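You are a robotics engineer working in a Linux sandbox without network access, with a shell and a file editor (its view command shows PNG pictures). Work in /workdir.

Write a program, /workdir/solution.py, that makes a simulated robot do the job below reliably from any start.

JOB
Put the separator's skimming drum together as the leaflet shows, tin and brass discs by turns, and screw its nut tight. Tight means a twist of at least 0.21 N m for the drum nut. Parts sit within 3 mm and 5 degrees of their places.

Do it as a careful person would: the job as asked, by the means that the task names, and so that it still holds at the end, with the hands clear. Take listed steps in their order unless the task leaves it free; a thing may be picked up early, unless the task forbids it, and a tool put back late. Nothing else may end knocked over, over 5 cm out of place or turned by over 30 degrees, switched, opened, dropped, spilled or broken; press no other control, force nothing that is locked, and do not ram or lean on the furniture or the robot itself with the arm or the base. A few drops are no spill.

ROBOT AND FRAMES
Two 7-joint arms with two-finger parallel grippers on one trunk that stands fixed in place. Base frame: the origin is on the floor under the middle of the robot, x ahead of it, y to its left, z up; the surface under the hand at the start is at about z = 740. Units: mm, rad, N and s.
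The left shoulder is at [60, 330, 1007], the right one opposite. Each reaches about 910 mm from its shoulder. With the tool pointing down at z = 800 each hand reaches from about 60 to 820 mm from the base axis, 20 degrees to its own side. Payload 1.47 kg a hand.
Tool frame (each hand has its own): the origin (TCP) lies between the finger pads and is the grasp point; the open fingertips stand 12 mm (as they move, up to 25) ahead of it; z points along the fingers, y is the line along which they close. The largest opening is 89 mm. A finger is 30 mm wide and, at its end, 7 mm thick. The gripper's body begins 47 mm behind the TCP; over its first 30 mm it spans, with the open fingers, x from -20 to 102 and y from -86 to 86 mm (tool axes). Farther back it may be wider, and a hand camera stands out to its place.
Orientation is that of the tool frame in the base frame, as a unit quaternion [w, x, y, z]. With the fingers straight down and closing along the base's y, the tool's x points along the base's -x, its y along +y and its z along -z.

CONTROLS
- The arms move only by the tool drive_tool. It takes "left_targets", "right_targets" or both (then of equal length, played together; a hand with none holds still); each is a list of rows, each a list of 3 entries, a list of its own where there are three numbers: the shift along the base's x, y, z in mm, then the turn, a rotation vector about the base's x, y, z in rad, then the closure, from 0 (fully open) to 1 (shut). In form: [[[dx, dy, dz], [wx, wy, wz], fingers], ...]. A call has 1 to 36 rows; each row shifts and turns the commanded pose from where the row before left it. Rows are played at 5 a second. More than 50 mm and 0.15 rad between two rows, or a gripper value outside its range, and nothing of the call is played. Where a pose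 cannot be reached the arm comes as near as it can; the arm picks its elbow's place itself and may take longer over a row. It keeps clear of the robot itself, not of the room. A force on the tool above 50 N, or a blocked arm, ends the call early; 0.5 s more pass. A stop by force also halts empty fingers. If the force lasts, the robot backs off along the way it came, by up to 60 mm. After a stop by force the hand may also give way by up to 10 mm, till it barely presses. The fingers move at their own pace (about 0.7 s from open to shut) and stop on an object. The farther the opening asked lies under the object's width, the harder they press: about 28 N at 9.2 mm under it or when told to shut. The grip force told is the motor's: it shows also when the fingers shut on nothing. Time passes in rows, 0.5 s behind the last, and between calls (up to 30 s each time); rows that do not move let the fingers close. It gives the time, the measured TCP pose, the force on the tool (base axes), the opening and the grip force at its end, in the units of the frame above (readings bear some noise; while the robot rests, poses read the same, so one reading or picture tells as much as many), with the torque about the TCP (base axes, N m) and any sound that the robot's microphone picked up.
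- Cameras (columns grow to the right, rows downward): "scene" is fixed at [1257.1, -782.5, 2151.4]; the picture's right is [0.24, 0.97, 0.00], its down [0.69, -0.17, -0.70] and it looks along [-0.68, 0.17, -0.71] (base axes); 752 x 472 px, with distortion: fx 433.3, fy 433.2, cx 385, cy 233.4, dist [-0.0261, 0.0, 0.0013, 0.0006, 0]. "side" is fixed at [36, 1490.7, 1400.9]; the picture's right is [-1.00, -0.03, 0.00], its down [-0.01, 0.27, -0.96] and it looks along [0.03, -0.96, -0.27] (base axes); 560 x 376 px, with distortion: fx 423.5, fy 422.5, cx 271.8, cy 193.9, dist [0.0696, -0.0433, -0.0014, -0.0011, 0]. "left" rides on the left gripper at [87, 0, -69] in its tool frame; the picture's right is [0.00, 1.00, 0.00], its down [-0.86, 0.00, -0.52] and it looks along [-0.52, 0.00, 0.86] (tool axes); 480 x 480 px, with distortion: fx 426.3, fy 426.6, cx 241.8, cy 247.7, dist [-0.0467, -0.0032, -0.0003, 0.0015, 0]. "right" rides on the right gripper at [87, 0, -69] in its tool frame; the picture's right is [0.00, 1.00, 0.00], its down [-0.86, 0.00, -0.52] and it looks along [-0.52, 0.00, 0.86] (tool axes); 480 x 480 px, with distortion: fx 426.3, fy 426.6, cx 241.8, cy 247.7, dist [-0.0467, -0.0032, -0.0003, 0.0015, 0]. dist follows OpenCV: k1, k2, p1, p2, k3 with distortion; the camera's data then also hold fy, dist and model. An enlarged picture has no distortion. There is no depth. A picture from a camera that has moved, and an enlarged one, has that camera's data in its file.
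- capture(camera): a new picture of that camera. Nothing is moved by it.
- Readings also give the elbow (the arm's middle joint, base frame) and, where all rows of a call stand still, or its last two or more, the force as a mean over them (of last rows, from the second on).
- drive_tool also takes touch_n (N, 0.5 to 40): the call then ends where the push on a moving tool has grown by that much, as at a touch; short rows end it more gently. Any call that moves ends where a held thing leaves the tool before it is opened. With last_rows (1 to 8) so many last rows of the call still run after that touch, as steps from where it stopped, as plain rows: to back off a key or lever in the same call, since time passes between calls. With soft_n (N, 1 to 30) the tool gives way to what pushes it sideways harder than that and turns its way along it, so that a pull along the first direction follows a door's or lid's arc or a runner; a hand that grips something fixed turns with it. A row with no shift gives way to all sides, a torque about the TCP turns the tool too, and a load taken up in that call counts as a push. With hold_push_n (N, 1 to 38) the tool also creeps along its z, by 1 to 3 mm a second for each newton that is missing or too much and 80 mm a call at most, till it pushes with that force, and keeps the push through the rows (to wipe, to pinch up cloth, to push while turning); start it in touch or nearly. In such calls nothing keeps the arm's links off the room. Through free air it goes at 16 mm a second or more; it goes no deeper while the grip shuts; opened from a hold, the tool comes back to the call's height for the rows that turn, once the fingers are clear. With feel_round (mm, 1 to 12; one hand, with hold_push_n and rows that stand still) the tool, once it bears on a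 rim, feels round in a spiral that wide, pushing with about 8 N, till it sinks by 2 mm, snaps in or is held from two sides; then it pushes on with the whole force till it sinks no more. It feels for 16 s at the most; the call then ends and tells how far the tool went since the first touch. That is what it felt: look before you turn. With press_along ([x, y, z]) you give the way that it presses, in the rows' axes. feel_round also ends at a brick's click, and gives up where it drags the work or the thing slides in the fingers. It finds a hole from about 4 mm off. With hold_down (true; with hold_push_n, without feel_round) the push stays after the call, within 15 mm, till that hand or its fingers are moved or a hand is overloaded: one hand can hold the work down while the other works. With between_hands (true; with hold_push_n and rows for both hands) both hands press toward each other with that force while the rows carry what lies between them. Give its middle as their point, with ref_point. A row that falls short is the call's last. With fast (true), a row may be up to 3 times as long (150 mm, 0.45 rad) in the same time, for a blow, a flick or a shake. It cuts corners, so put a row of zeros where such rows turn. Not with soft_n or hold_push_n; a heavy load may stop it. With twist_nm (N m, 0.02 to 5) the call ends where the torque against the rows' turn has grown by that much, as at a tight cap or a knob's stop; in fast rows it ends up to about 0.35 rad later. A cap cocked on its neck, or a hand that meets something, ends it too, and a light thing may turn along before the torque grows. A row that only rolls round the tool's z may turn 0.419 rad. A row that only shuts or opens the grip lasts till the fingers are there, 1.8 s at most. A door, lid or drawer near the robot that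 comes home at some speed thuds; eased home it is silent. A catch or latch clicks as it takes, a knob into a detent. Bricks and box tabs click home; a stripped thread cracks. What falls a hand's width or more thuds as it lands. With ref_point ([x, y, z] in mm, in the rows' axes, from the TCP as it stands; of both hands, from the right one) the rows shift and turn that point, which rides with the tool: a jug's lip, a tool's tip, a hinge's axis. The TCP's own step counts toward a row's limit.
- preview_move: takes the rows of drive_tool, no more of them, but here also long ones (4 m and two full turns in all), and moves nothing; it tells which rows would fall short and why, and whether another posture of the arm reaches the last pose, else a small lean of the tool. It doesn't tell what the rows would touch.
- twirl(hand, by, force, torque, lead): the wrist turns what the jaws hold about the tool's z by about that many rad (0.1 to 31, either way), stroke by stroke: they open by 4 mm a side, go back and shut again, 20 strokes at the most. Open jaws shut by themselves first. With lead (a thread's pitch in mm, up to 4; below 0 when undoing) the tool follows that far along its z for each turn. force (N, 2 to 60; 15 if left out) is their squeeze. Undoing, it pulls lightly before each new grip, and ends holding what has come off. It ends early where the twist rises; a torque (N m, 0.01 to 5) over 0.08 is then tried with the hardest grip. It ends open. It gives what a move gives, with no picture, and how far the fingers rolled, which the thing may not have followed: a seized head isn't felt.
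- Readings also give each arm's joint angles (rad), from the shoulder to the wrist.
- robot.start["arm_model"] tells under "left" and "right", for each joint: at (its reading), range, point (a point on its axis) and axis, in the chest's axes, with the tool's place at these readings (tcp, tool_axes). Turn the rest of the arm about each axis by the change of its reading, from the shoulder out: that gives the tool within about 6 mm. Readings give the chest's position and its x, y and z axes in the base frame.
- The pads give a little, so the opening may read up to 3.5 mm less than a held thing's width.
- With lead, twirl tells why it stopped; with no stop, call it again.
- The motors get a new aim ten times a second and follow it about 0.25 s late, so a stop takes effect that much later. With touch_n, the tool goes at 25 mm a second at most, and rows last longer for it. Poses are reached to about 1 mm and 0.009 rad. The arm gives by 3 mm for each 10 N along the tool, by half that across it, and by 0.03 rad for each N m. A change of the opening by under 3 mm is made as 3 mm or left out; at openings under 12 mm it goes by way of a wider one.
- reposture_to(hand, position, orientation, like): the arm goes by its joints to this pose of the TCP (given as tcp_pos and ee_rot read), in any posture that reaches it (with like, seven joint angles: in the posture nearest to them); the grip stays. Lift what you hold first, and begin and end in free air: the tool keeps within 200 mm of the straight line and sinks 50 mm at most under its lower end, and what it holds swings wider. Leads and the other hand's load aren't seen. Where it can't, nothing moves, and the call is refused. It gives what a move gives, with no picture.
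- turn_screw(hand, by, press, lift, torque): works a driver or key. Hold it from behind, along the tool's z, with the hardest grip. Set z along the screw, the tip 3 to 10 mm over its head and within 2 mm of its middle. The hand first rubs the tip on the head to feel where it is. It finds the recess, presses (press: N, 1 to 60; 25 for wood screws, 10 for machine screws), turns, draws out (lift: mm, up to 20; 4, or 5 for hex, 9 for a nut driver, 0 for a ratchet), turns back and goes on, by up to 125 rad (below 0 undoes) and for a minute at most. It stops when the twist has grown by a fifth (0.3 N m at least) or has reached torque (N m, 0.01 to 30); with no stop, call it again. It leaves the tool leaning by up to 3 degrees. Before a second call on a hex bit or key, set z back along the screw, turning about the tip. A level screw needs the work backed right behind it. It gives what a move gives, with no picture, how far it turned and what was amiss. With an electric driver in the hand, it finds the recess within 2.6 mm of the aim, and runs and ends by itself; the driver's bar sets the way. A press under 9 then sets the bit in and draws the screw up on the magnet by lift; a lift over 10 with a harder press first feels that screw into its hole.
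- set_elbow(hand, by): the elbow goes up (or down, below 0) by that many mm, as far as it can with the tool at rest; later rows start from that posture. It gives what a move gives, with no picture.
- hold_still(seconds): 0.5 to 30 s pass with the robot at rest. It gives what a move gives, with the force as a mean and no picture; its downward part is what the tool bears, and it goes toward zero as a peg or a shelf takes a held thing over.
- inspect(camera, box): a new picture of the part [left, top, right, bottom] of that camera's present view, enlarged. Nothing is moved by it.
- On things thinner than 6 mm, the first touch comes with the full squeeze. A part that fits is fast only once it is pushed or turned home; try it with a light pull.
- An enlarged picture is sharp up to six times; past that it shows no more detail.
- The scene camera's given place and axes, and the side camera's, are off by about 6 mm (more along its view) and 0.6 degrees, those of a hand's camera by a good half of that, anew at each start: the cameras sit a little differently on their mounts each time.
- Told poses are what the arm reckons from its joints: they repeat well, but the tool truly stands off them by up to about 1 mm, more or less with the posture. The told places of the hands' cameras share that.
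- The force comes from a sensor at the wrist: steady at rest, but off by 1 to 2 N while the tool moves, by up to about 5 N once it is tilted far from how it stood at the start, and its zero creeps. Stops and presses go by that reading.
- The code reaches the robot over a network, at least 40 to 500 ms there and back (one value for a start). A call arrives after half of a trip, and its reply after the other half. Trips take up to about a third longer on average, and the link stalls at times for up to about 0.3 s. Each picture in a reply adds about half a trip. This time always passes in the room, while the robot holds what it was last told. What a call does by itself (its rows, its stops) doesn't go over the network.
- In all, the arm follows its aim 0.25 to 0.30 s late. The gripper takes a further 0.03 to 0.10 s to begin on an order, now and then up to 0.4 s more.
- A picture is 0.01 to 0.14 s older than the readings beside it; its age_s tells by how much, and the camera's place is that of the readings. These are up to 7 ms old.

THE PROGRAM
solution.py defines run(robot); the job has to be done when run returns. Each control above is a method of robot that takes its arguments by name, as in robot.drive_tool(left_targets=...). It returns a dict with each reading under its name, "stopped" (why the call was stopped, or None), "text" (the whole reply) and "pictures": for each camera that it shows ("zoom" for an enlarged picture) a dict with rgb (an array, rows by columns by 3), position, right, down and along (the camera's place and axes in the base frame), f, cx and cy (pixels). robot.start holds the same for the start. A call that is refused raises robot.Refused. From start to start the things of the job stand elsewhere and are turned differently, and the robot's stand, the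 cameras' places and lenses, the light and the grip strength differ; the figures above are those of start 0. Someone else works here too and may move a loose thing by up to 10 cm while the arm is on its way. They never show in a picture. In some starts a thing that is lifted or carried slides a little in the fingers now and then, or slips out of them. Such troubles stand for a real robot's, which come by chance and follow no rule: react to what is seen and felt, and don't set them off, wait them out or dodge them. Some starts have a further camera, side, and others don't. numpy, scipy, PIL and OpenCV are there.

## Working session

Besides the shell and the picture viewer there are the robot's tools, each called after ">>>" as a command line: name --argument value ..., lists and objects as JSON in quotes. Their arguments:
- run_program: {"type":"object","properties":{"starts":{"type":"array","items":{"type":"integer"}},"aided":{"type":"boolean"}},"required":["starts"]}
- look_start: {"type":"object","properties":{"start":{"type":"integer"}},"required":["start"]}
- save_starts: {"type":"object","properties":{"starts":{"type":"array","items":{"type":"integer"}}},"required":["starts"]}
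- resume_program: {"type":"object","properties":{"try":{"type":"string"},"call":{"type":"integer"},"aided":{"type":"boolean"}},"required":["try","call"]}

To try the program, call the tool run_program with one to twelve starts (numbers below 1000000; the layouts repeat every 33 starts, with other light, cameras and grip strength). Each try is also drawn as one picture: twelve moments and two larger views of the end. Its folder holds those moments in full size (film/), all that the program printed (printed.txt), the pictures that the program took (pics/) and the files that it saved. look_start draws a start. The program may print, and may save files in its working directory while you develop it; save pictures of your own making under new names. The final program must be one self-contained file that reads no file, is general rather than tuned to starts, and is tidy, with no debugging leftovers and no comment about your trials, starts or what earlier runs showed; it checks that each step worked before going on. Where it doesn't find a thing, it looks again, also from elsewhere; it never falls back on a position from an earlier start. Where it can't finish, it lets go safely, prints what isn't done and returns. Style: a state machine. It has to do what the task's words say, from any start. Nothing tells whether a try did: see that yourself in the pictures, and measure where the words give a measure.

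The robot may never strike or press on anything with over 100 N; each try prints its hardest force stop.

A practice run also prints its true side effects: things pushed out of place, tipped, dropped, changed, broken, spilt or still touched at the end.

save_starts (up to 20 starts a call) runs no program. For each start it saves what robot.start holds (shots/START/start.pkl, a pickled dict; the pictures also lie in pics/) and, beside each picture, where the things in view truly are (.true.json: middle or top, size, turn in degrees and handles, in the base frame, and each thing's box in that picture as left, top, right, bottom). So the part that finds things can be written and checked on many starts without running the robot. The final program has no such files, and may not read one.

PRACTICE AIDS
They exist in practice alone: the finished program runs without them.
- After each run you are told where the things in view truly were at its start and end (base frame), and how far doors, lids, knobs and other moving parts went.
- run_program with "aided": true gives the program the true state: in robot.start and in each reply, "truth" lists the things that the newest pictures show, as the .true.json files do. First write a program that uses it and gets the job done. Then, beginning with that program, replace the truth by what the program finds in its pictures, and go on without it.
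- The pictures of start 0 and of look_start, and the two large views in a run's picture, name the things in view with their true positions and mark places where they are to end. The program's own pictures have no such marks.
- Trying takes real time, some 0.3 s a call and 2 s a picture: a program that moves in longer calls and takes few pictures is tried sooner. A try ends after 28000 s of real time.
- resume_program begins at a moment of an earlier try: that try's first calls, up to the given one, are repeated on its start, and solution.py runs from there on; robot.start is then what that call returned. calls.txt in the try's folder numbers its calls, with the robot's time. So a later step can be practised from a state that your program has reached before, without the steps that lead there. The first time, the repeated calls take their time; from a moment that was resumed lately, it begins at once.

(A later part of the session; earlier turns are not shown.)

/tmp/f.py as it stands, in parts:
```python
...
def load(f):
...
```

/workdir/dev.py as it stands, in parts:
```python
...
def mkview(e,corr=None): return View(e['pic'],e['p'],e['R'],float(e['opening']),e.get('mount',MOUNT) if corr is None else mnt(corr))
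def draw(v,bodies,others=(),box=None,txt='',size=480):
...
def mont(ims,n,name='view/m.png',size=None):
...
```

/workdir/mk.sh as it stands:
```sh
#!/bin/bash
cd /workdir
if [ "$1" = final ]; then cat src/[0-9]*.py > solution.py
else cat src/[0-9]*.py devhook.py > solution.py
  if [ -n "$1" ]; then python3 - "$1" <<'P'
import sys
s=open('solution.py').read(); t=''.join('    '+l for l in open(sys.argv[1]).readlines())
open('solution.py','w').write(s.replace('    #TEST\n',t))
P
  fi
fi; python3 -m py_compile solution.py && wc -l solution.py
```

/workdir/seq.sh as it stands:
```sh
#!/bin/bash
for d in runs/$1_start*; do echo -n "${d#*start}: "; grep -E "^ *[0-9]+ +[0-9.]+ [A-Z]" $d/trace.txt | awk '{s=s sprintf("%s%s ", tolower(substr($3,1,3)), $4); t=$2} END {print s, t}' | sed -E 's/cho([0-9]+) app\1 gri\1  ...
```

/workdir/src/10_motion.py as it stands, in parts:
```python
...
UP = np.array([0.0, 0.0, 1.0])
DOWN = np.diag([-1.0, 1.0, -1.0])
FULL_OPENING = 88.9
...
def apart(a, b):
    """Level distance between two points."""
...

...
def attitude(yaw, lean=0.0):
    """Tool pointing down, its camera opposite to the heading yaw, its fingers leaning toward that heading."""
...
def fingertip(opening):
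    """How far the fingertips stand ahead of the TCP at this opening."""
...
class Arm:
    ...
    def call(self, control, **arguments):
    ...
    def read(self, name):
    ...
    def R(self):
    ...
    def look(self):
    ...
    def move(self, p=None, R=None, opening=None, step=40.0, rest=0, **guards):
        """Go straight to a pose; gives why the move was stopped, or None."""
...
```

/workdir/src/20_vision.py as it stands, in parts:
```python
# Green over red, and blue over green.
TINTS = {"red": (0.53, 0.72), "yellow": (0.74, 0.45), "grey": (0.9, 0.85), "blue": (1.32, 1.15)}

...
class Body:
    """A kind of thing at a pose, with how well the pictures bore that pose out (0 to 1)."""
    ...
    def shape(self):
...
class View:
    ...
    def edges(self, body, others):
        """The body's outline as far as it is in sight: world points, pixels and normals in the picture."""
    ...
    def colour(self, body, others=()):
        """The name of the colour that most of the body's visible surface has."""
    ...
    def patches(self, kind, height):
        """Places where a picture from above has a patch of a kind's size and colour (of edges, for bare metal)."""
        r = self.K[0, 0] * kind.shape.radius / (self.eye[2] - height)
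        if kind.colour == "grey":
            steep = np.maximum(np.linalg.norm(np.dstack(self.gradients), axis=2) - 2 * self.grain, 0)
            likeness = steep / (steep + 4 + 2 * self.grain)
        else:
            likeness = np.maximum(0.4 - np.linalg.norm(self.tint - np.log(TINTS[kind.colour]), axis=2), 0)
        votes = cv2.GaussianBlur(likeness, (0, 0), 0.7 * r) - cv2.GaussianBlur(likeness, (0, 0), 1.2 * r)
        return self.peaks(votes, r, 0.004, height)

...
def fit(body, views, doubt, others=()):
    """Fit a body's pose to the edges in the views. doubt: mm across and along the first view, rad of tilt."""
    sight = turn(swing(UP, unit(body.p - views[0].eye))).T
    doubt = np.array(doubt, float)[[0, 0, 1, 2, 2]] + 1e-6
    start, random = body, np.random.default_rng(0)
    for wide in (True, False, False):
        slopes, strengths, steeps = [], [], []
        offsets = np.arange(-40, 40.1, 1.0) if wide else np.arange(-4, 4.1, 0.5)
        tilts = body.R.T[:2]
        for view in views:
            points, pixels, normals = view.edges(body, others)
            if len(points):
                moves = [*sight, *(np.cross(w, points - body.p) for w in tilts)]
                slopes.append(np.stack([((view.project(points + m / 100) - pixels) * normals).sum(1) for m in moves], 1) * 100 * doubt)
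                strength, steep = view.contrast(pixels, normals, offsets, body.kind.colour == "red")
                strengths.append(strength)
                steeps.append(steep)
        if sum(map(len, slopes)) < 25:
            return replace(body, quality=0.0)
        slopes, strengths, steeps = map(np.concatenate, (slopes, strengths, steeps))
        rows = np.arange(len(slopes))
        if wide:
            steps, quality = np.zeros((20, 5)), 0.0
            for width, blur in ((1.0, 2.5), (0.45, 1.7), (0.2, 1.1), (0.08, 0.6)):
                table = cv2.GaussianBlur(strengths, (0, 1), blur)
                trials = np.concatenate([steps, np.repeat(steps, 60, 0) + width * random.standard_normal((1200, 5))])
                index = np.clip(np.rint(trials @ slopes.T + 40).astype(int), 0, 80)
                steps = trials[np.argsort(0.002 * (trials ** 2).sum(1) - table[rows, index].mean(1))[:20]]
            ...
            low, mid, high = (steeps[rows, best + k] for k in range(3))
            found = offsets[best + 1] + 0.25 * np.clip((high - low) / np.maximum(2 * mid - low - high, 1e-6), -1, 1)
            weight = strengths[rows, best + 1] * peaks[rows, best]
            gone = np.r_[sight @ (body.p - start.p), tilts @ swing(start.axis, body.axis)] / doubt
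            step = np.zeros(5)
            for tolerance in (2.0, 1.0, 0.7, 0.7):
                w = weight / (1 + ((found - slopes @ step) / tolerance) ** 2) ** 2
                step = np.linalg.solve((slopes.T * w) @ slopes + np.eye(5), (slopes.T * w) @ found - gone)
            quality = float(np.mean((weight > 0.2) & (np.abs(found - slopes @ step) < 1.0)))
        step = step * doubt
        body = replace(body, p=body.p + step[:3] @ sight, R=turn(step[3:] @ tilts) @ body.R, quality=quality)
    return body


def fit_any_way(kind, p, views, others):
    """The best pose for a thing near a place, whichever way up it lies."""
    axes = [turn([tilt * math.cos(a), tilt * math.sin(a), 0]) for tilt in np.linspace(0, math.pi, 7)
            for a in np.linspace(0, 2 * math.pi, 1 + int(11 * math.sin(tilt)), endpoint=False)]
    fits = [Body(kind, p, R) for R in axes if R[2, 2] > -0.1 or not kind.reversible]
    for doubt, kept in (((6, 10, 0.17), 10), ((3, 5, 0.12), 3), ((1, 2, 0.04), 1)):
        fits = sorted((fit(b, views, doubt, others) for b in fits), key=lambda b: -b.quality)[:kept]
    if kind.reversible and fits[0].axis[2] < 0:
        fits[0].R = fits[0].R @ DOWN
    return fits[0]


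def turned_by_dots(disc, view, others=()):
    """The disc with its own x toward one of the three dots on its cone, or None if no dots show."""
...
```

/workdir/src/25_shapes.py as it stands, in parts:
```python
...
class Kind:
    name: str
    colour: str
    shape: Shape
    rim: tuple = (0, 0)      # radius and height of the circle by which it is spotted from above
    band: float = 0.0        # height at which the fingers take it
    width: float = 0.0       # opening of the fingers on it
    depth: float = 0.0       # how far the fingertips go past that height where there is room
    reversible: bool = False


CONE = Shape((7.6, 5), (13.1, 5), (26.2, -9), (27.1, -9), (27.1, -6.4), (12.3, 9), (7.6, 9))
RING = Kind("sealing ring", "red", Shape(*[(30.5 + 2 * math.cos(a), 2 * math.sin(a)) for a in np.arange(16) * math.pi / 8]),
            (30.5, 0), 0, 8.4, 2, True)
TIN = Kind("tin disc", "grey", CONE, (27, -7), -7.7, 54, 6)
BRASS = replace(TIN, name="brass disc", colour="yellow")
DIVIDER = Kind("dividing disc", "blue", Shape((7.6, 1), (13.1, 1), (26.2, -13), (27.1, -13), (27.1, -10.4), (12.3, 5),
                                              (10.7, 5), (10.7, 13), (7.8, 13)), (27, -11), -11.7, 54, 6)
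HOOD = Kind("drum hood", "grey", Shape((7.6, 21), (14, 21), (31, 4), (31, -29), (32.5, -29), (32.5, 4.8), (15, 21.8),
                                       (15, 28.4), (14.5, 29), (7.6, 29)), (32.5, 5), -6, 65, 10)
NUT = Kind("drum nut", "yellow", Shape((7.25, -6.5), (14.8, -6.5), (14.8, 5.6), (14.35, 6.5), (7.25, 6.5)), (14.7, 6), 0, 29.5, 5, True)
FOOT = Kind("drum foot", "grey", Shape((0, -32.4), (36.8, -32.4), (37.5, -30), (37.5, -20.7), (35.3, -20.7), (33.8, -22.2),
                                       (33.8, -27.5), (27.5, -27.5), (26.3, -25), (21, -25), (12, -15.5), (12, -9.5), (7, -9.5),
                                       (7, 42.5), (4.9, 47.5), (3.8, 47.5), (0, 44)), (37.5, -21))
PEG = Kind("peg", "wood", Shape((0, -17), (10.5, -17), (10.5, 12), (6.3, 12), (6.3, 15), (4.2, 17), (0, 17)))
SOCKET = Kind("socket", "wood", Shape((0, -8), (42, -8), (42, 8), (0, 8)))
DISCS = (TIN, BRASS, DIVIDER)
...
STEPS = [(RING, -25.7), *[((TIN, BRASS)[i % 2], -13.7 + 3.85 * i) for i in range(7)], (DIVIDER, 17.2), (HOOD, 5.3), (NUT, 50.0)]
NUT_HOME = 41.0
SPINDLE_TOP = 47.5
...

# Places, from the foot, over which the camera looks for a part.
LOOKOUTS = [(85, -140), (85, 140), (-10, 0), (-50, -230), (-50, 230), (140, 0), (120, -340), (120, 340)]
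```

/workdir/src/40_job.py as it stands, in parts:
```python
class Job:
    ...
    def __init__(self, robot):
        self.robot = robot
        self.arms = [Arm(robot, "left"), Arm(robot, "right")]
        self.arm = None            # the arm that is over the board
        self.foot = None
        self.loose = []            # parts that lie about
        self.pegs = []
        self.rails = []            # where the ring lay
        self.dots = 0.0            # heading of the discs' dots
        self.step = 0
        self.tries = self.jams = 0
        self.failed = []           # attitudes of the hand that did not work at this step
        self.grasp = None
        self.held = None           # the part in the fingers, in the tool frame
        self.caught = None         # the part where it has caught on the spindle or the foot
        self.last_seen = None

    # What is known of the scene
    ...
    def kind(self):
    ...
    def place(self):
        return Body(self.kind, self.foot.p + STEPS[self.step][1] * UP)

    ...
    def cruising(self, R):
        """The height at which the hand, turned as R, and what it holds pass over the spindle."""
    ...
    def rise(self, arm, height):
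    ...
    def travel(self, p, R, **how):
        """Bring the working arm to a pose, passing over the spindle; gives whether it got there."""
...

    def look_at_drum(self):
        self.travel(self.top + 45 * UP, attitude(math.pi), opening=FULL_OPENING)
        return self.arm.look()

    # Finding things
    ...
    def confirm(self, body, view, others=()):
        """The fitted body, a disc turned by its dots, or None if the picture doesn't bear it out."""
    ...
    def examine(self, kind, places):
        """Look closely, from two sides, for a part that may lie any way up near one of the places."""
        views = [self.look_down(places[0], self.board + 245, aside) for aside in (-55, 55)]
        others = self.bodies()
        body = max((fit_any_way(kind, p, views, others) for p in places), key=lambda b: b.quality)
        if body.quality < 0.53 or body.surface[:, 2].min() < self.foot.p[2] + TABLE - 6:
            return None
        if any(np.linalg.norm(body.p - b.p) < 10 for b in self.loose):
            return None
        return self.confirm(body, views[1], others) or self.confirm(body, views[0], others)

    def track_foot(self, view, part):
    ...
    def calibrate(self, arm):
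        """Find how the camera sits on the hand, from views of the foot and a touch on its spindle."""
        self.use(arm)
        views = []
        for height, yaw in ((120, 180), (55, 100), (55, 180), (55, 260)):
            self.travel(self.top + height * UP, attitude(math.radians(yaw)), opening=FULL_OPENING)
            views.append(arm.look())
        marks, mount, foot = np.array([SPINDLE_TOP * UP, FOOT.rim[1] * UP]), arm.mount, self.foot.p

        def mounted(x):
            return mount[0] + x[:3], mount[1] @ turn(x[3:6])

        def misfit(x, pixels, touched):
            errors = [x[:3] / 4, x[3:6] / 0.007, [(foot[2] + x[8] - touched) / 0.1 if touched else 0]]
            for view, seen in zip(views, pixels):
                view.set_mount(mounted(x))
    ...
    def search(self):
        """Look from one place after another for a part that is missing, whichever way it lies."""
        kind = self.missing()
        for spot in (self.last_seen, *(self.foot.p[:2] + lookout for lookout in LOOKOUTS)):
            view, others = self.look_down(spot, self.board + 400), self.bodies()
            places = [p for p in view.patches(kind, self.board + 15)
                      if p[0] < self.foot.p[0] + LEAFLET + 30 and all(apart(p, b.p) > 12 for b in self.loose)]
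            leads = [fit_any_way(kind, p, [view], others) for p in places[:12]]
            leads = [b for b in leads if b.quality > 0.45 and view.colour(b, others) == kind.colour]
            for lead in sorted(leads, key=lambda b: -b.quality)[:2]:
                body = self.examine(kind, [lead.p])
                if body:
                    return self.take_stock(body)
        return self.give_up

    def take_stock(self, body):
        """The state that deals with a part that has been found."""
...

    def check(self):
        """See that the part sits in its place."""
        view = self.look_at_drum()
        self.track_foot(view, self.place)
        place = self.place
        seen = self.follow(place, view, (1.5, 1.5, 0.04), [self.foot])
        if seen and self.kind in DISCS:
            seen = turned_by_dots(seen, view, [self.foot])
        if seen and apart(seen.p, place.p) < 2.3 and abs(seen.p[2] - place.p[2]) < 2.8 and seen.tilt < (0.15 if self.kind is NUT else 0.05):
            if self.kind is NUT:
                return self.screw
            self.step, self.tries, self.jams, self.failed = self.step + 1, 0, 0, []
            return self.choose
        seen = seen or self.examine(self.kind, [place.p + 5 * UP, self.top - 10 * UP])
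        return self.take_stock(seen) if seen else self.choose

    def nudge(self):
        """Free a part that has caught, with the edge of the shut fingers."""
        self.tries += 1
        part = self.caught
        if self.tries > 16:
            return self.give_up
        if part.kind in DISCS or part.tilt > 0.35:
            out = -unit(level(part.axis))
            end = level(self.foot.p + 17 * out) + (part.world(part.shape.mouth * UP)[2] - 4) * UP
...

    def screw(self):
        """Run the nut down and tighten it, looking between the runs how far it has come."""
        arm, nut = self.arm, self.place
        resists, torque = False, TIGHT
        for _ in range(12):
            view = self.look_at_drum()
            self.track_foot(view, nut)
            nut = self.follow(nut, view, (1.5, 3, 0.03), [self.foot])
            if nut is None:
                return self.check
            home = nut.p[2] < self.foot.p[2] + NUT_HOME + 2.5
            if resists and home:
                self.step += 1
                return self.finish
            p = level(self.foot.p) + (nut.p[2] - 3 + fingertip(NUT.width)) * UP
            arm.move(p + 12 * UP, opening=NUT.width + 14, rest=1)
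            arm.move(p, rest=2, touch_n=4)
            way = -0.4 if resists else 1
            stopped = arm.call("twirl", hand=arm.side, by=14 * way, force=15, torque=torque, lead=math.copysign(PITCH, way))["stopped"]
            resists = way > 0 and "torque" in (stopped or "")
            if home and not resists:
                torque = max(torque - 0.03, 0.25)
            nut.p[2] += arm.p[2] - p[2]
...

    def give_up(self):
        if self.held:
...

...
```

```bash
cd /workdir && python3 - <<'E'
s=open('src/20_vision.py').read()
s=s.replace('"grey": (0.9, 0.85), "blue": (1.32, 1.15)}','"grey": (0.97, 0.95), "blue": (1.34, 1.12)}')
old=s[s.index('        """Places where a picture from above has a patch'):s.index("        votes = cv2.GaussianBlur(likeness")]
s=s.replace(old,'''        """Places where a picture from above has a patch of a kind's size and colour."""
        r = self.K[0, 0] * kind.shape.radius / (self.eye[2] - height)
        likeness = np.maximum(0.4 - np.linalg.norm(self.tint - np.log(TINTS[kind.colour]), axis=2), 0)
''')
s=s.replace('''        slopes, strengths, steeps = [], [], []
''','''        slopes, strengths, steeps, sectors = [], [], [], []
''')
s=s.replace('''                steeps.append(steep)
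''','''                steeps.append(steep)
                sectors.append(np.rint(np.arctan2(*normals.T) * 4 / math.pi).astype(int) % 4)
''')
s=s.replace("slopes, strengths, steeps = map(np.concatenate, (slopes, strengths, steeps))","slopes, strengths, steeps, sectors = map(np.concatenate, (slopes, strengths, steeps, sectors))")
s=s.replace('''            quality = float(np.mean((weight > 0.2) & (np.abs(found - slopes @ step) < 1.0)))
''','''            met = (weight > 0.2) & (np.abs(found - slopes @ step) < 1.0)
            quality = float(np.mean(np.bincount(sectors, met, 4) / np.maximum(np.bincount(sectors, minlength=4), 1)))
''')
s=s.replace('''        fits = sorted((fit(b, views, doubt, others) for b in fits), key=lambda b: -b.quality)[:kept]
''','''        fits = [fit(b, views, doubt, others) for b in fits]
        for b in fits:
            b.quality *= min(1, 1.25 * len(views[0].edges(b, others)[0]) / (1 + len(views[0].edges(b, ())[0])))
        fits = sorted(fits, key=lambda b: -b.quality)[:kept]
''')
open('src/20_vision.py','w').write(s)
E
cat > requal.py <<'E'
from dev import *
KINDS={k.name:k for k in (RING,TIN,BRASS,DIVIDER,HOOD,NUT,FOOT,PEG,SOCKET)}
res={}
for d in sorted(glob.glob(sys.argv[1])):
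    for e in pickle.load(open(d+'/log.pkl','rb')):
        if e['tag'] not in('approach','carry','align','check','screw') : continue
        v=mkview(e)
        for f in e['fits']:
            if f[6][0]==0: continue
            t=[t for t in e['truth'] if t['name']==f[0] and np.linalg.norm(t['centre']-f[3])<3]
            if not t or f[5]<.5: continue
            o=[Body(KINDS[n],p,R) for n,p,R in f[7]]
            b=fit(Body(KINDS[f[0]],f[1],f[2]),[v],f[6],o)
            res.setdefault((f[0],e['tag']),[]).append((f[5],b.quality,v.colour(b,o)==b.kind.colour))
for k,r in sorted(res.items()):
    r=np.array(r); print(str(k).ljust(32),len(r),np.percentile(r[:,0],[0,50]),np.percentile(r[:,1],[0,50]),r[:,2].mean().round(2))
E
cat > leads.py <<'E'
from dev import *
log=pickle.load(open('runs/030_start26/log.pkl','rb'))
KINDS={k.name:k for k in (RING,TIN,BRASS,DIVIDER,HOOD,NUT,FOOT,PEG,SOCKET)}
for i in (97,100,110,115,119,128):
    e=log[i]; v=mkview(e); o=[Body(KINDS[n],p,R) for n,p,R in e['fits'][0][7]]
    print(i,[t['centre'] for t in e['truth'] if t['name']=='drum hood'])
    for p in [p for p in v.patches(HOOD,767) if p[0]<817][:5]:
        t=time.time(); b=fit_any_way(HOOD,p,[v],o); print('   ',p,b.p,round(math.degrees(b.tilt)),round(b.quality,2),v.colour(b,o),round(time.time()-t,1))
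for i,ps in ((106,[(600,10,810),(600,10,837)]),(123,[(600,10,810)]),(129,[(536,118,772)]),(101,[(715,44,780)])):
    e=log[i]; o=[Body(KINDS[n],p,R) for n,p,R in e['fits'][0][7]]
    for p in ps:
        b=fit_any_way(HOOD,np.array(p,float),[mkview(e),mkview(log[i+1])],o); print(i,b.p,round(math.degrees(b.tilt)),round(b.quality,2))
E
python3 leads.py > /tmp/leads.txt & python3 requal.py 'runs/028_start1[3-9]'; wait; cat /tmp/leads.txt
```

```text
('brass disc', 'align')          21 [0.71 0.78] [0.77 0.84] 1.0
('brass disc', 'approach')       42 [0.78 0.87] [0.79 0.88] 1.0
('brass disc', 'carry')          21 [0.7  0.77] [0.76 0.84] 1.0
('brass disc', 'check')          21 [0.55 0.78] [0.58 0.79] 1.0
('dividing disc', 'align')       7 [0.66 0.7 ] [0.66 0.71] 1.0
('dividing disc', 'approach')    14 [0.83 0.88] [0.84 0.89] 1.0
('dividing disc', 'carry')       7 [0.66 0.7 ] [0.66 0.7 ] 1.0
('dividing disc', 'check')       7 [0.73 0.8 ] [0.73 0.8 ] 1.0
('drum foot', 'carry')           77 [0.72 0.81] [0.72 0.81] 1.0
('drum foot', 'check')           79 [0.61 0.76] [0.6  0.76] 1.0
('drum foot', 'screw')           36 [0.69 0.77] [0.69 0.77] 1.0
('drum hood', 'align')           7 [0.69 0.76] [0.7  0.77] 1.0
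('drum hood', 'approach')        14 [0.71 0.76] [0.71 0.76] 1.0
('drum hood', 'carry')           6 [0.7  0.73] [0.7  0.74] 1.0
('drum hood', 'check')           7 [0.78 0.81] [0.78 0.8 ] 1.0
('drum nut', 'align')            8 [0.69 0.72] [0.81 0.83] 1.0
('drum nut', 'approach')         20 [0.72 0.8 ] [0.73 0.85] 1.0
('drum nut', 'carry')            7 [0.65 0.71] [0.8  0.86] 1.0
('drum nut', 'check')            7 [0.78 0.82] [0.8  0.82] 1.0
('drum nut', 'screw')            36 [0.73 0.81] [0.77 0.84] 1.0
('sealing ring', 'align')        7 [0.82 0.85] [0.8  0.83] 1.0
('sealing ring', 'approach')     14 [0.85 0.98] [0.84 0.98] 1.0
('sealing ring', 'carry')        7 [0.8  0.84] [0.77 0.82] 1.0
('sealing ring', 'check')        7 [0.66 0.7 ] [0.65 0.68] 1.0
('tin disc', 'align')            28 [0.74 0.77] [0.78 0.83] 1.0
('tin disc', 'approach')         56 [0.76 0.87] [0.77 0.88] 1.0
('tin disc', 'carry')            28 [0.72 0.77] [0.78 0.83] 1.0
('tin disc', 'check')            28 [0.64 0.75] [0.65 0.75] 1.0
97 [[715.0, 45.0, 781.0]]
    [719.38  60.46 767.  ] [715.79  44.58 780.5 ] 124 0.79 grey 3.1
    [ 493.64 -233.29  767.  ] [ 493.64 -233.29  767.  ] 0 0.0 grey 0.8
    [491.53 132.4  767.  ] [492.61 129.44 762.63] 82 0.39 grey 1.4
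    [605.65 178.33 767.  ] [618.97 180.54 767.71] 60 0.34 grey 2.0
    [536.94  -9.91 767.  ] [538.5   -8.21 763.92] 92 0.29 grey 3.1
100 [[715.0, 45.0, 781.0]]
    [720.5   59.23 767.  ] [715.48  44.31 780.92] 124 0.78 grey 3.6
    [ 471.39 -192.4   767.  ] [ 471.39 -192.4   767.  ] 0 0.0 grey 0.6
    [464.95 180.12 767.  ] [467.31 177.23 765.53] 34 0.27 grey 1.2
    [599.63 180.76 767.  ] [601.87 177.34 777.54] 91 0.27 grey 3.1
    [535.91 -15.41 767.  ] [531.61 -12.58 768.69] 88 0.27 grey 3.4
110 [[674.0, 16.0, 781.0]]
    [678.03  25.38 767.  ] [675.54  15.48 777.32] 126 0.74 grey 3.9
    [ 475.78 -172.52  767.  ] [ 476.12 -167.32  766.18] 76 0.23 grey 0.9
    [462.64 163.19 767.  ] [475.87 172.7  768.08] 77 0.22 grey 1.1
    [ 389.15 -202.28  767.  ] [ 389.15 -202.28  767.  ] 0 0.0 None 0.6
    [601.29 171.43 767.  ] [603.23 174.23 769.92] 115 0.26 grey 3.4
115 [[674.0, 16.0, 781.0]]
    [672.09  29.33 767.  ] [674.37  15.79 782.18] 124 0.74 grey 3.1
    [544.74  42.64 767.  ] [545.96  49.24 754.58] 148 0.0 grey 1.0
    [ 547.17 -314.63  767.  ] [ 538.64 -299.26  767.13] 98 0.29 grey 0.7
    [ 704.68 -240.62  767.  ] [ 693.6  -235.17  764.25] 109 0.34 grey 2.8
    [ 525.1  -140.82  767.  ] [ 544.  -146.5  777.7] 65 0.34 grey 3.4
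119 [[674.0, 16.0, 781.0]]
    [684.16  30.96 767.  ] [673.65  15.61 781.36] 125 0.75 grey 3.4
    [405.3   61.67 767.  ] [408.29  55.52 764.15] 35 0.23 grey 1.3
    [ 404.6  -306.95  767.  ] [ 404.6  -306.95  767.  ] 0 0.0 grey 0.7
    [534.12  19.28 767.  ] [534.58  17.92 768.69] 63 0.22 grey 3.8
    [ 526.94 -240.05  767.  ] [ 526.22 -227.45  773.02] 93 0.31 grey 3.2
128 [[673.0, 16.0, 781.0]]
    [677.4   25.75 767.  ] [675.21  15.47 777.72] 125 0.72 grey 2.5
    [460.1  165.49 767.  ] [469.24 155.93 766.29] 82 0.19 grey 0.6
    [ 471.17 -173.29  767.  ] [ 475.98 -184.18  766.88] 76 0.0 grey 0.5
    [ 385.59 -206.88  767.  ] [ 385.59 -206.88  767.  ] 0 0.0 None 0.3
    [386.41 228.71 767.  ] [386.41 228.71 767.  ] 0 0.0 None 0.3
106 [600.21   6.99 793.48] 24 0.36
106 [599.96  13.04 789.49] 170 0.36
123 [600.28   7.47 793.05] 25 0.37
129 [533.73 114.56 780.3 ] 98 0.31
101 [714.73  44.57 780.59] 125 0.76
```

```bash
cd /workdir && python3 - <<'E'
from dev import *
import vp
ims=[]
for d in sorted(glob.glob('runs/02[89]_start*')+glob.glob('runs/030*')):
    for n,e in enumerate(pickle.load(open(d+'/log.pkl','rb'))):
        if e['tag']=='check' and 0<e['step']<9 and e['fits']:
            ft=[f for f in e['fits'] if f[0]=='drum foot']; fs=[f for f in e['fits'] if f[0]!='drum foot']
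            if not ft or not fs: continue
            f=fs[0]; off=f[3]-ft[-1][3]-STEPS[e['step']][1]*UP; tilt=math.degrees(math.acos(f[4][2,2]))
            if f[5]<0.66 or tilt>1.7 or abs(off[2])>1.3:
                t=min([t for t in e['truth'] if t['name']==f[0]],key=lambda t:np.linalg.norm(t['centre']-f[3]))
                print(d,n,e['step'],off,round(tilt,1),round(f[5],2),t['centre'],t['tilt'])
                if len(ims)<6: v=mkview(e); b=Body(vp.KINDS[f[0]],f[3],f[4]); ims.append(draw(v,[b],txt=f'{d[9:]} {n}',box=(b.p,42)))
mont(ims,3)
E
```

```text
runs/028_start13 35 4 [0.62 0.08 1.06] 2.2 0.67 [601.0, 60.0, 798.0] 0
runs/028_start13 40 5 [0.65 0.37 0.08] 0.2 0.65 [601.0, 61.0, 802.0] 0
runs/028_start15 35 4 [0.01 0.06 0.11] 2.1 0.66 [601.0, 10.0, 798.0] 0
runs/028_start17 40 5 [0.42 0.14 0.32] 1.0 0.64 [601.0, 59.0, 802.0] 0
runs/028_start17 50 7 [ 0.01 -0.56 -0.03] 0.3 0.66 [601.0, 59.0, 809.0] 0
runs/028_start18 35 4 [ 0.64 -0.04  1.07] 2.1 0.55 [601.0, 9.0, 798.0] 0
runs/028_start21 56 8 [0.93 0.36 1.31] 0.2 0.8 [600.0, 61.0, 817.0] 0
runs/028_start22 40 5 [ 0.88 -0.06  0.94] 0.4 0.62 [601.0, 10.0, 802.0] 0
runs/030_start26 54 4 [ 0.9  -0.26 -2.  ] 2.0 0.64 [601.0, 10.0, 790.0] 0
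runs/030_start26 70 5 [0.17 0.19 0.08] 0.3 0.64 [601.0, 10.0, 802.0] 0
runs/030_start26 94 8 [0.67 0.37 1.33] 1.1 0.8 [600.0, 11.0, 817.0] 0
```

View /workdir/view/m.png

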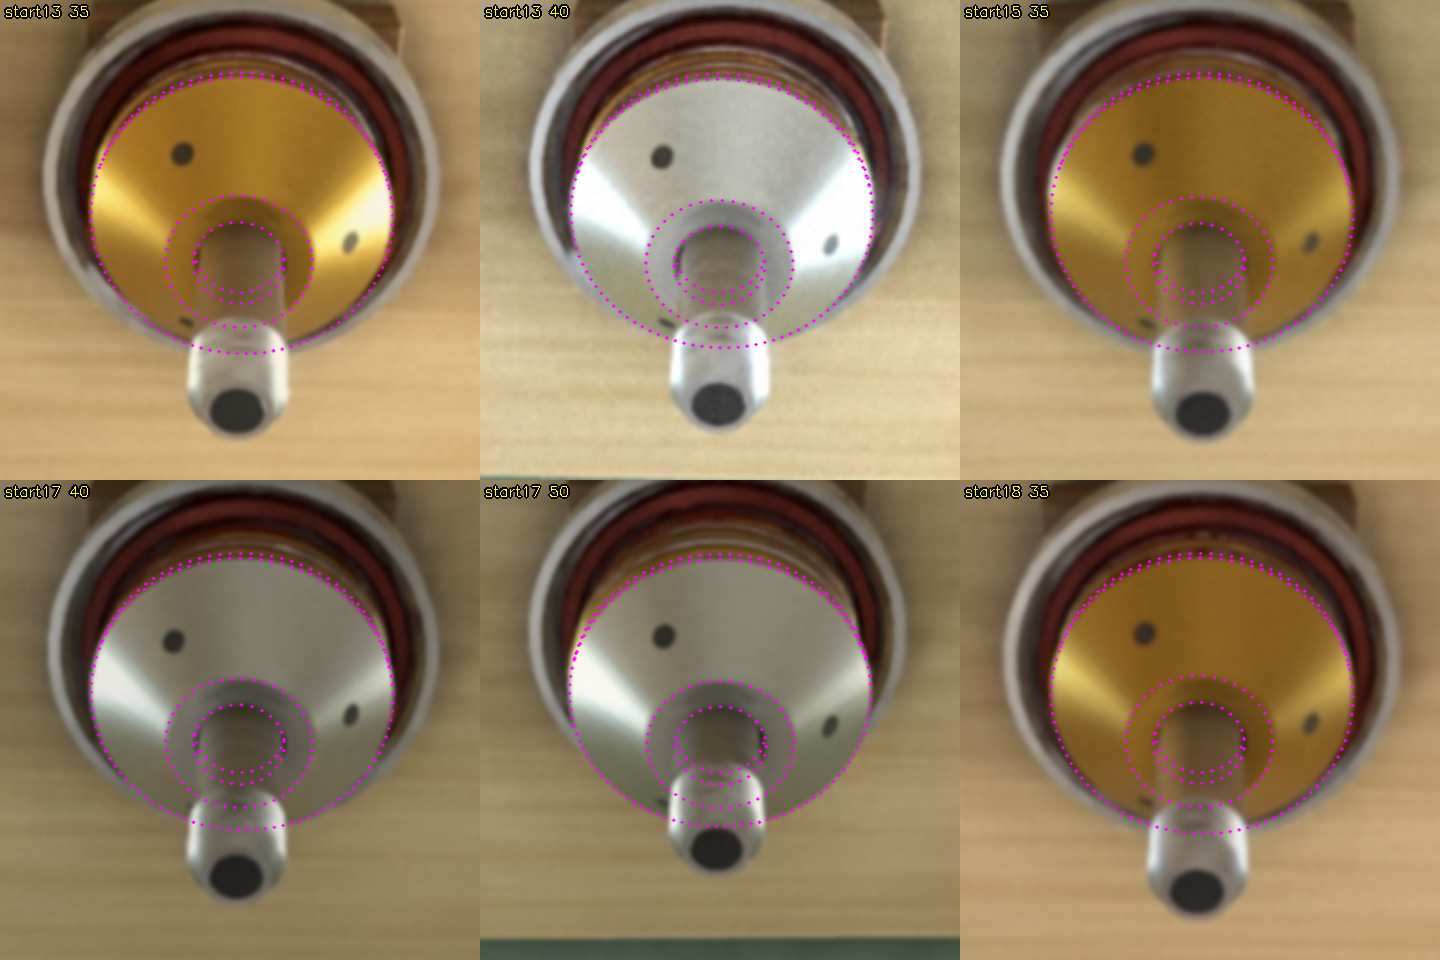

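```bash
cd /workdir && python3 - <<'E'
s=open('src/40_job.py').read()
def rep(a,b,n=1):
    global s
    assert s.count(a)>=1,a
    s=s.replace(a,b)
rep('''        self.last_seen = None
''','''        self.last_seen = None      # where to begin a search
        self.run_down = 0.0        # how far the nut has gone down the thread
        self.twirls = 0
        self.resists = False       # whether the nut stopped the last twirl
''')
rep("return Body(self.kind, self.foot.p + STEPS[self.step][1] * UP)","return Body(self.kind, self.foot.p + (STEPS[self.step][1] - self.run_down) * UP)")
rep('''    def look_at_drum(self):
        self.travel(self.top + 45 * UP, attitude(math.pi), opening=FULL_OPENING)
        return self.arm.look()
''','''    def look_at_drum(self, yaw, height=45):
        self.travel(self.top + height * UP, attitude(math.radians(yaw)), opening=FULL_OPENING)
        return self.arm.look()
''')
rep('''        views = []
        for height, yaw in ((120, 180), (55, 100), (55, 180), (55, 260)):
            self.travel(self.top + height * UP, attitude(math.radians(yaw)), opening=FULL_OPENING)
            views.append(arm.look())
''','''        views = [self.look_at_drum(yaw, height) for yaw, height in ((180, 120), (100, 55), (180, 55), (260, 55))]
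''')
rep('''        if any(np.linalg.norm(body.p - b.p) < 10 for b in self.loose):
''','''        if any(b.kind is kind and np.linalg.norm(body.p - b.p) < 6 for b in others):
''')
rep("for p in places[:12]]","for p in places[:6]]")
old=s[s.index("    def check(self):"):s.index("    def nudge(self):")]
rep(old,'''    def check(self):
        """See that the part sits in its place; where one picture doesn't show that, look from the sides too."""
        kind, views = self.kind, []
        for yaw in (180, 110, 250):
            views.append(self.look_at_drum(yaw))
            self.track_foot(views[-1], self.place)
            place = self.place
            seen = self.confirm(fit(place, views, (1.5, 0.6 * kind.slack[1], 0.04), [self.foot]), views[-1], [self.foot])
            if seen and kind in DISCS:
                seen = turned_by_dots(seen, views[-1], [self.foot])
            if seen and np.less([apart(seen.p, place.p), abs(seen.p[2] - place.p[2]), seen.tilt], kind.slack).all():
                if kind is NUT:
                    self.run_down += place.p[2] - seen.p[2]
                    return self.screw
                self.step, self.tries, self.jams, self.failed = self.step + 1, 0, 0, []
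                return self.choose
        self.run_down = 0.0
        seen = seen or self.examine(kind, [place.p + 5 * UP, self.top - 10 * UP])
        return self.take_stock(seen) if seen else self.choose

''')
old=s[s.index("    def screw(self):"):s.index("    def give_up(self):")]
rep(old,'''    def screw(self):
        """Turn the nut on till it is down on the hood and resists; where it resists too early, turn it back a little."""
        arm, nut = self.arm, self.place
        if self.resists and nut.p[2] < self.foot.p[2] + NUT_HOME + 2.5:
            self.step += 1
            return self.finish
        self.twirls += 1
        if self.twirls > 12:
            return self.give_up
        p = nut.p + (fingertip(NUT.width) - 3) * UP
        self.travel(p + 12 * UP, attitude(math.pi), opening=NUT.width + 14)
        arm.move(p, rest=2, touch_n=4)
        way = -0.4 if self.resists else 1
        torque = np.interp(self.twirls, [4, 7], [TIGHT + 0.11, TIGHT + 0.04])
        stopped = arm.call("twirl", hand=arm.side, by=14 * way, force=15, torque=torque, lead=math.copysign(PITCH, way))["stopped"]
        self.resists = way > 0 and "torque" in (stopped or "")
        self.run_down += p[2] - arm.p[2]
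        arm.move(opening=NUT.width + 14, rest=1)
        self.rise(arm, self.cruising(arm.R))
        return self.check

''')
open('src/40_job.py','w').write(s)

s=open('src/25_shapes.py').read()
rep('''    reversible: bool = False
''','''    reversible: bool = False
    slack: tuple = (2.3, 2.6, 0.06)   # how far aside, how far too high or low and how tilted it may look in its place
''')
rep("(30.5, 0), 0, 8.4, 2, True)","(30.5, 0), 0, 8.4, 2, True, (2.3, 2.3, 0.12))")
rep("(14.35, 6.5), (7.25, 6.5)), (14.7, 6), 0, 29.5, 5, True)","(14.35, 6.5), (7.25, 6.5)),\n           (14.7, 6), 0, 29.5, 5, True, (2.5, 6, 0.15))")
old=s[s.index("NUT_HOME = 41.0"):s.index("# Places, from the foot")]
rep(old,'''
# Heights over the middle of the foot.
NUT_HOME = 41.0
SPINDLE_TOP = 47.5
BOARD = -48.0
TABLE = -60.0

LEAFLET = 187.0          # how far behind the foot the leaning leaflet meets the table
PITCH = 1.5              # of the spindle's thread
TIGHT = 0.21             # the least twist for the nut, N m
SQUEEZE = 9.5            # how far under a part's width the fingers are told to shut
STEEPEST = (-1.4, 0.7)   # the leans between which the hand can come down to the board

''')
open('src/25_shapes.py','w').write(s)
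E
grep -h twirl runs/029_start25/trace.txt runs/028_start13/trace.txt | cut -c1-220; grep -h -A12 "SCREW" runs/029_start25/trace.txt | cut -c1-150 | grep pic
cat > t_nutflip.txt <<'E'
del STEPS[2:9]
_lift=job.lift; _once=[]
def lift():
    n=_lift()
    if job.kind is NUT and not _once and n==job.carry:
        _once.append(1); job.held=replace(job.held,R=job.held.R@DOWN); return job.turn_over
    return n
job.lift=lift
E
./mk.sh t_nutflip.txt
```

```text
 259  417.3     twirl left [600.0, 58.9, 869.1] F [-0.3, -0.5, 0.0] w 44.8 gf 0.1   
 266  475.7     twirl left [599.9, 58.7, 865.5] F [-0.4, -0.7, 0.2] w 44.5 gf 0.1   
 273  529.8     twirl left [599.7, 57.6, 864.4] F [-0.4, -0.5, 0.0] w 44.5 gf 0.0 the twist at the wrist rose to the torque asked for  
 251  414.5     twirl left [599.8, 61.1, 866.4] F [-0.3, -0.2, 0.0] w 44.4 gf 0.1   
 258  474.6     twirl left [600.3, 61.4, 863.8] F [0.1, 0.2, 0.5] w 45.2 gf 0.1   
 265  531.5     twirl left [600.1, 61.2, 859.9] F [-0.2, 0.1, 0.0] w 44.9 gf 0.1 the twist at the wrist rose to the torque asked for  
 256  362.6   pic 66 drum foot [599.6  58.2 801.1] d [-0.2  0.2 -0.2] tilt 0.0 q 0.75 grey err [-0.4 -1.8  1.1] (tilt 0 yaw -90.0)
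 256  362.6   pic 66 drum nut [598.6  58.2 849.7] d [-1.2  0.2 -1.7] tilt 0.5 q 0.78 yellow err [-1.4 -0.8 -0.3] (tilt 0 yaw 94.0)
 263  422.4   pic 67 drum foot [599.1  58.6 801.2] d [-0.4  0.4  0. ] tilt 0.0 q 0.74 grey err [-0.9 -1.4  1.2] (tilt 0 yaw -93.0)
 263  422.4   pic 67 drum nut [598.2  58.7 846.5] d [-0.4  0.6 -0.9] tilt 0.2 q 0.78 yellow err [-1.8 -1.3  0.5] (tilt 0 yaw 13.0)
 270  480.9   pic 68 drum foot [599.2  58.6 801.6] d [ 0.1 -0.   0.4] tilt 0.0 q 0.75 grey err [-0.8 -1.4  1.6] (tilt 0 yaw -93.0)
 270  480.9   pic 68 drum nut [598.6  58.7 843.7] d [ 0.4 -0.1 -0.1] tilt 0.0 q 0.80 yellow err [-1.4 -1.3  0.7] (tilt 0 yaw -68.0)
1219 solution.py
```

>>> run_program --starts '[22]' --aided true

```text
start 22: the program ran to its end; ended at 404 s after 154 calls; force stops 0; side effects: none; picture: runs/031_start22/film.png
truly, at the start (base frame, mm): sealing ring middle [730.0, 130.0, 762.0], turned -90.0 degrees; tin disc middle [555.0, 125.0, 775.0], turned -90.0 degrees; brass disc middle [555.0, -105.0, 775.0], turned -90.0 degrees; tin disc middle [555.0, 215.0, 775.0], turned -90.0 degrees; brass disc middle [555.0, -195.0, 775.0], turned -90.0 degrees; tin disc middle [640.0, 125.0, 775.0], turned -90.0 degrees; brass disc middle [640.0, -105.0, 775.0], turned -90.0 degrees; tin disc middle [640.0, 215.0, 775.0], turned -90.0 degrees; dividing disc middle [640.0, -195.0, 779.0], turned -90.0 degrees; drum hood middle [749.0, -144.0, 781.0], turned 110.0 degrees; drum nut middle [725.0, 10.0, 758.0], turned -90.0 degrees; drum foot middle [600.0, 10.0, 800.0], turned -90.0 degrees; drying board middle [640.0, 10.0, 763.0], turned -90.0 degrees
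truly, at the end (base frame, mm): tin disc middle [555.0, 125.0, 775.0], turned -90.0 degrees; brass disc middle [555.0, -105.0, 775.0], turned -90.0 degrees; tin disc middle [555.0, 215.0, 775.0], turned -90.0 degrees; brass disc middle [555.0, -195.0, 775.0], turned -90.0 degrees; brass disc middle [640.0, -105.0, 775.0], turned -90.0 degrees; tin disc middle [640.0, 215.0, 775.0], turned -90.0 degrees; dividing disc middle [640.0, -195.0, 779.0], turned -90.0 degrees; drum hood middle [601.0, 10.0, 805.0], turned 111.0 degrees; drum nut middle [600.0, 10.0, 841.0], turned -163.0 degrees; work kitchen light switch middle [901.0, 510.0, 1100.0], turned to 14.0 degrees (shut 0.0, open 14.0); hall light switch middle [901.0, 605.0, 1100.0], turned to 14.0 degrees (shut 0.0, open 14.0); key dish middle [765.0, 740.0, 856.0], turned -77.0 degrees; drum foot middle [600.0, 10.0, 800.0], turned -88.0 degrees
truly, parts that move: work kitchen light switch turns from 0 (shut) to 14 (open) degrees: 14 at the start, 14 to 14 on the way, 14 at the end; hall light switch turns from 0 (shut) to 14 (open) degrees: 14 at the start, 14 to 14 on the way, 14 at the end; brown mailer back wall turns from 90 (shut) to 0 (open) degrees: 0 at the start, 0 to 0 on the way, 0 at the end; brown mailer front wall turns from 90 (shut) to 0 (open) degrees: 0 at the start, 0 to 0 on the way, 0 at the end; brown mailer lid turns from 90 (shut) to 0 (open) degrees: 0 at the start, 0 to 0 on the way, 0 at the end; brown mailer tuck flap turns from 90 (shut) to 0 (open) degrees: 0 at the start, 0 to 0 on the way, 0 at the end
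step 4
```

```bash
cd /workdir && ./seq.sh 031; awk '/CHOOSE 3 try 0/{f=1} f' runs/031_start22/trace.txt | grep -E "pic.*nut|twirl|^ *[0-9]+ +[0-9.]+ TURN" | cut -c1-170; python3 - <<'E'
from dev import *
import vp
log=pickle.load(open('runs/031_start22/log.pkl','rb')); ims=[]
for n,e in enumerate(log):
    if e['step']==3 and e['tag'] in('approach','turn_over','carry','check'):
        f=[f for f in e['fits'] if f[0]=='drum nut']
        if f: ims.append(draw(mkview(e),[],txt=f"{n} {e['tag']}",box=(f[0][3],24),size=400))
mont(ims[1:5]+ims[-2:],3)
E
```

```text
22: 0+ nud che 1+ 2+ cho app gri lif tur car ali ins rel che scr che scr che scr che scr fin  401.2
 106  178.1   pic 29 drum nut [725.1   9.3 759.6] d [ 0.9  0.5 -2.6] tilt 1.9 q 0.69 yellow err [ 0.1 -0.7  1.6] (tilt 0 yaw -90.0)
 108  179.9   pic 30 drum nut [723.9   9.9 757.1] d [-1.3  0.6 -2.5] tilt 0.7 q 0.87 yellow err [-1.1 -0.1 -0.9] (tilt 0 yaw -90.0)
 114  189.7 TURN_OVER 3 try 1
 116  194.0   pic 31 drum nut [ 561.7  -21.7 1005.7] d [ 0.2 -0.4 -0.6] tilt 89.6 q 0.55 yellow err [-0.3 -1.7 -1.3] (tilt 90 yaw -179.0)
 125  217.4   pic 32 drum nut [558.2  10.1 864.7] d [-1.9  1.6 -3.2] tilt 1.8 q 0.80 yellow err [-1.8  0.1 -1.3] (tilt 178 yaw -172.0)
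 127  219.2   pic 33 drum nut [600.5   9.7 861. ] d [0.2 0.  0.2] tilt 0.5 q 0.87 yellow err [-1.5 -0.3 -1. ] (tilt 179 yaw -172.0)
 132  225.4   pic 34 drum nut [599.1  10.  849. ] d [-1.   0.1 -1.4] tilt 0.3 q 0.82 yellow err [-0.9 -0.  -1. ] (tilt 180 yaw -170.0)
 135  279.6     twirl right [600.4, 10.2, 868.6] F [-0.4, 0.1, 0.0] w 44.4 gf 0.0   
 139  284.9   pic 35 drum nut [599.   10.1 846. ] d [-0.6 -0.  -0.9] tilt 0.2 q 0.82 yellow err [-1.   0.1  0. ] (tilt 180 yaw 111.0)
 142  339.1     twirl right [599.7, 10.7, 864.7] F [-0.8, 0.3, 0.3] w 44.4 gf 0.0   
 146  344.4   pic 36 drum nut [598.7  10.2 842.2] d [-0.7  0.  -0.5] tilt 0.4 q 0.82 yellow err [-1.3  0.2 -0.8] (tilt 180 yaw 26.0)
 149  397.9     twirl right [600.0, 10.3, 862.8] F [-0.5, 0.0, 0.0] w 44.8 gf 0.1 the twist at the wrist rose to the torque asked for  
 153  401.2   pic 37 drum nut [600.1  10.1 841.5] d [ 0.4 -0.1  0. ] tilt 0.7 q 0.87 yellow err [0.1 0.1 0.5] (tilt 180 yaw -163.0)
```

View /workdir/view/m.png

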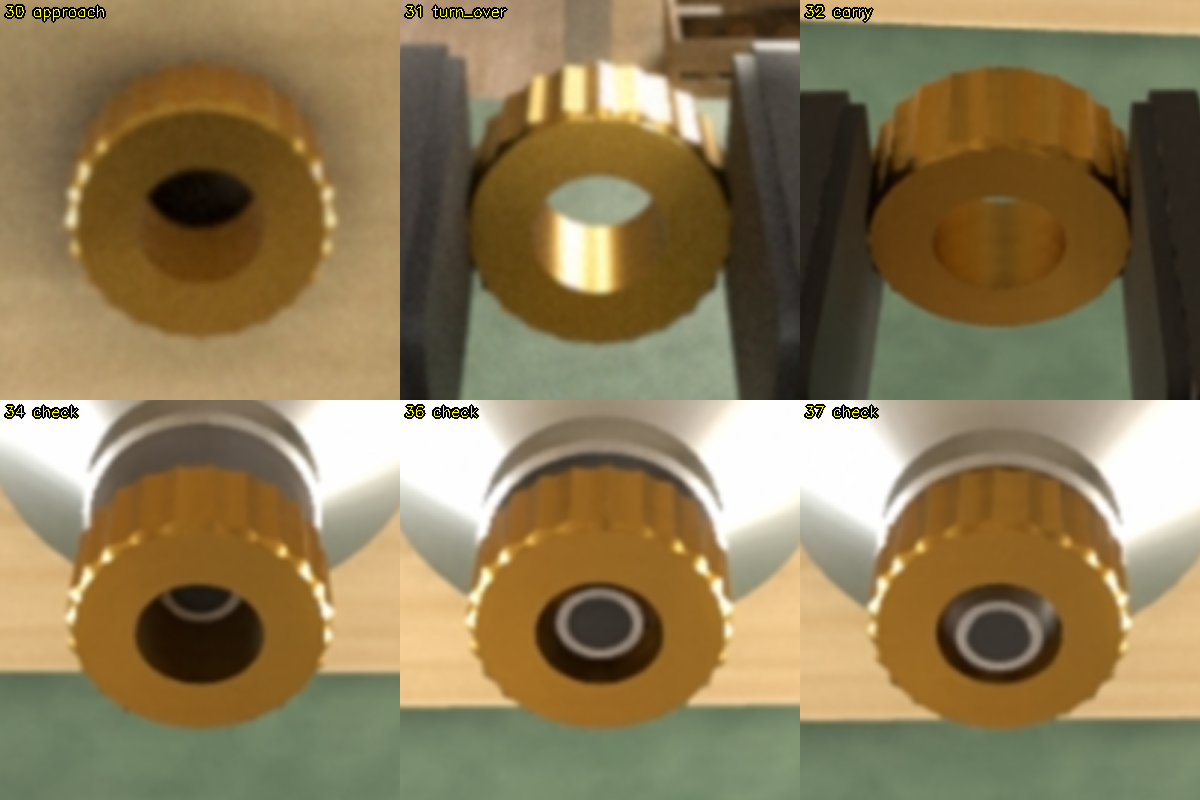

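```bash
cd /workdir && awk '/CARRY 0 try/{f=1} /CHOOSE 1 try 0/{f=0} f' runs/031_start22/trace.txt | cut -c1-150; grep -A8 "CARRY 0" runs/028_start23/trace.txt | grep -E "pic|drive" | cut -c1-150
```

```text
  43   77.2 CARRY 0 try 1
  44   79.7     drive_tool left [559.9, 37.4, 887.6] F [0.0, -0.2, -0.2] w 8.0 gf 27.7   
  45   79.7   pic 13 sealing ring [557.1   8.5 862.8] d [-2.7 -1.   0.1] tilt 1.1 q 0.76 red err [-2.9 -0.5 -2.2] (tilt 1 yaw -98.0)
  45   79.7   pic 13 drum foot [599.4   9.8 798.9] d [-0.8 -0.1 -1.4] tilt 0.0 q 0.78 grey err [-0.6 -0.2 -1.1] (tilt 0 yaw -90.0)
  45   79.7 ALIGN 0 try 1
  47   81.6   pic 14 sealing ring [599.8  10.  854.4] d [ 0.1 -0.   0.1] tilt 0.0 q 0.81 red err [-2.2 -1.  -1.6] (tilt 0 yaw -98.0)
  47   81.6 INSERT 0 try 1
  48   85.5     drive_tool left [602.3, 38.4, 829.3] F [0.0, -0.1, 0.1] w 8.0 gf 27.8   
  48   85.5 RELEASE 0 try 1
  50   88.2 CHECK 0 try 1
  52   89.4   pic 15 drum foot [599.3   9.3 798.7] d [-0.1 -0.5 -0.2] tilt 0.0 q 0.65 grey err [-0.7 -0.7 -1.3] (tilt 0 yaw -90.0)
  52   89.4   pic 15 sealing ring [600.3  12.1 776.3] d [1.  2.8 3.3] tilt 3.5 q 0.86 red err [-1.7 -0.9 -2.7] (tilt 4 yaw -99.0)
  54   92.6   pic 16 drum foot [600.   10.4 798.6] d [ 0.7  1.1 -0. ] tilt 0.0 q 0.65 grey err [ 0.   0.4 -1.4] (tilt 0 yaw -90.0)
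  54   92.6   pic 15 sealing ring [599.5  12.3 774.7] d [-0.5  1.9  1.7] tilt 2.4 q 0.48 red err [-2.5 -0.7 -4.3] (tilt 4 yaw -99.0)
  56   97.5   pic 17 drum foot [600.4   8.5 798.7] d [ 0.4 -1.9  0.1] tilt 0.0 q 0.74 grey err [ 0.4 -1.5 -1.3] (tilt 0 yaw -90.0)
  56   97.5   pic 15 sealing ring [601.8  12.4 779.6] d [1.4 3.8 6.6] tilt 4.4 q 0.68 red err [-0.2 -0.6  0.6] (tilt 4 yaw -99.0)
  56   97.5 NUDGE 0 try 1
  57  103.0     drive_tool left [620.3, 62.1, 889.7] F [0.0, -0.2, 0.4] w 0.0 gf 20.0   
  58  104.4     drive_tool left [620.4, 62.5, 828.6] F [0.0, -0.3, 0.2] w 0.0 gf 20.0   
  59  106.2     drive_tool left [620.5, 61.3, 804.5] F [-0.1, -0.1, 0.2] w 0.0 gf 20.6   
  60  108.5     drive_tool left [618.0, 53.7, 803.7] F [0.0, -0.4, 0.4] w 0.0 gf 20.4   
  61  109.3     drive_tool left [620.6, 61.0, 804.1] F [-0.4, -0.4, 0.2] w 0.0 gf 20.3   
  62  110.8     drive_tool left [620.3, 62.2, 889.7] F [0.2, -0.2, 0.0] w 0.0 gf 19.9   
  62  110.8 CHECK 0 try 2
  64  114.8   pic 18 drum foot [599.3   9.3 799.1] d [-1.1  0.7  0.4] tilt 0.0 q 0.69 grey err [-0.7 -0.7 -0.9] (tilt 0 yaw -90.0)
  64  114.8   pic 18 sealing ring [599.3   9.8 772.4] d [-0.1  0.5 -1.1] tilt 1.0 q 0.76 red err [-1.7 -0.2 -1.6] (tilt 0 yaw -100.0)
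  41   79.5     drive_tool left [727.9, 158.3, 816.3] F [0.1, 0.4, 0.0] w 8.4 gf 28.4   
  42   80.9     drive_tool left [727.8, 158.9, 887.2] F [0.0, 0.3, 0.0] w 8.4 gf 28.2   
  43   83.4     drive_tool left [560.4, 37.5, 886.7] F [0.1, 0.2, -0.2] w 8.4 gf 27.5   
  44   83.4   pic 13 sealing ring [557.1   8.7 860.6] d [-3.  -0.9 -0.7] tilt 0.5 q 0.78 red err [-2.9 -1.3 -2.4] (tilt 0 yaw -94.0)
  44   83.4   pic 13 drum foot [599.4   9.9 799. ] d [-1.   0.2 -1.5] tilt 0.0 q 0.77 grey err [-0.6 -0.1 -1. ] (tilt 0 yaw -90.0)
  46   85.6   pic 14 sealing ring [600.9  10.1 856.3] d [0.2 0.  0.2] tilt 0.3 q 0.78 red err [-2.1 -0.9 -2.7] (tilt 1 yaw -94.0)
```

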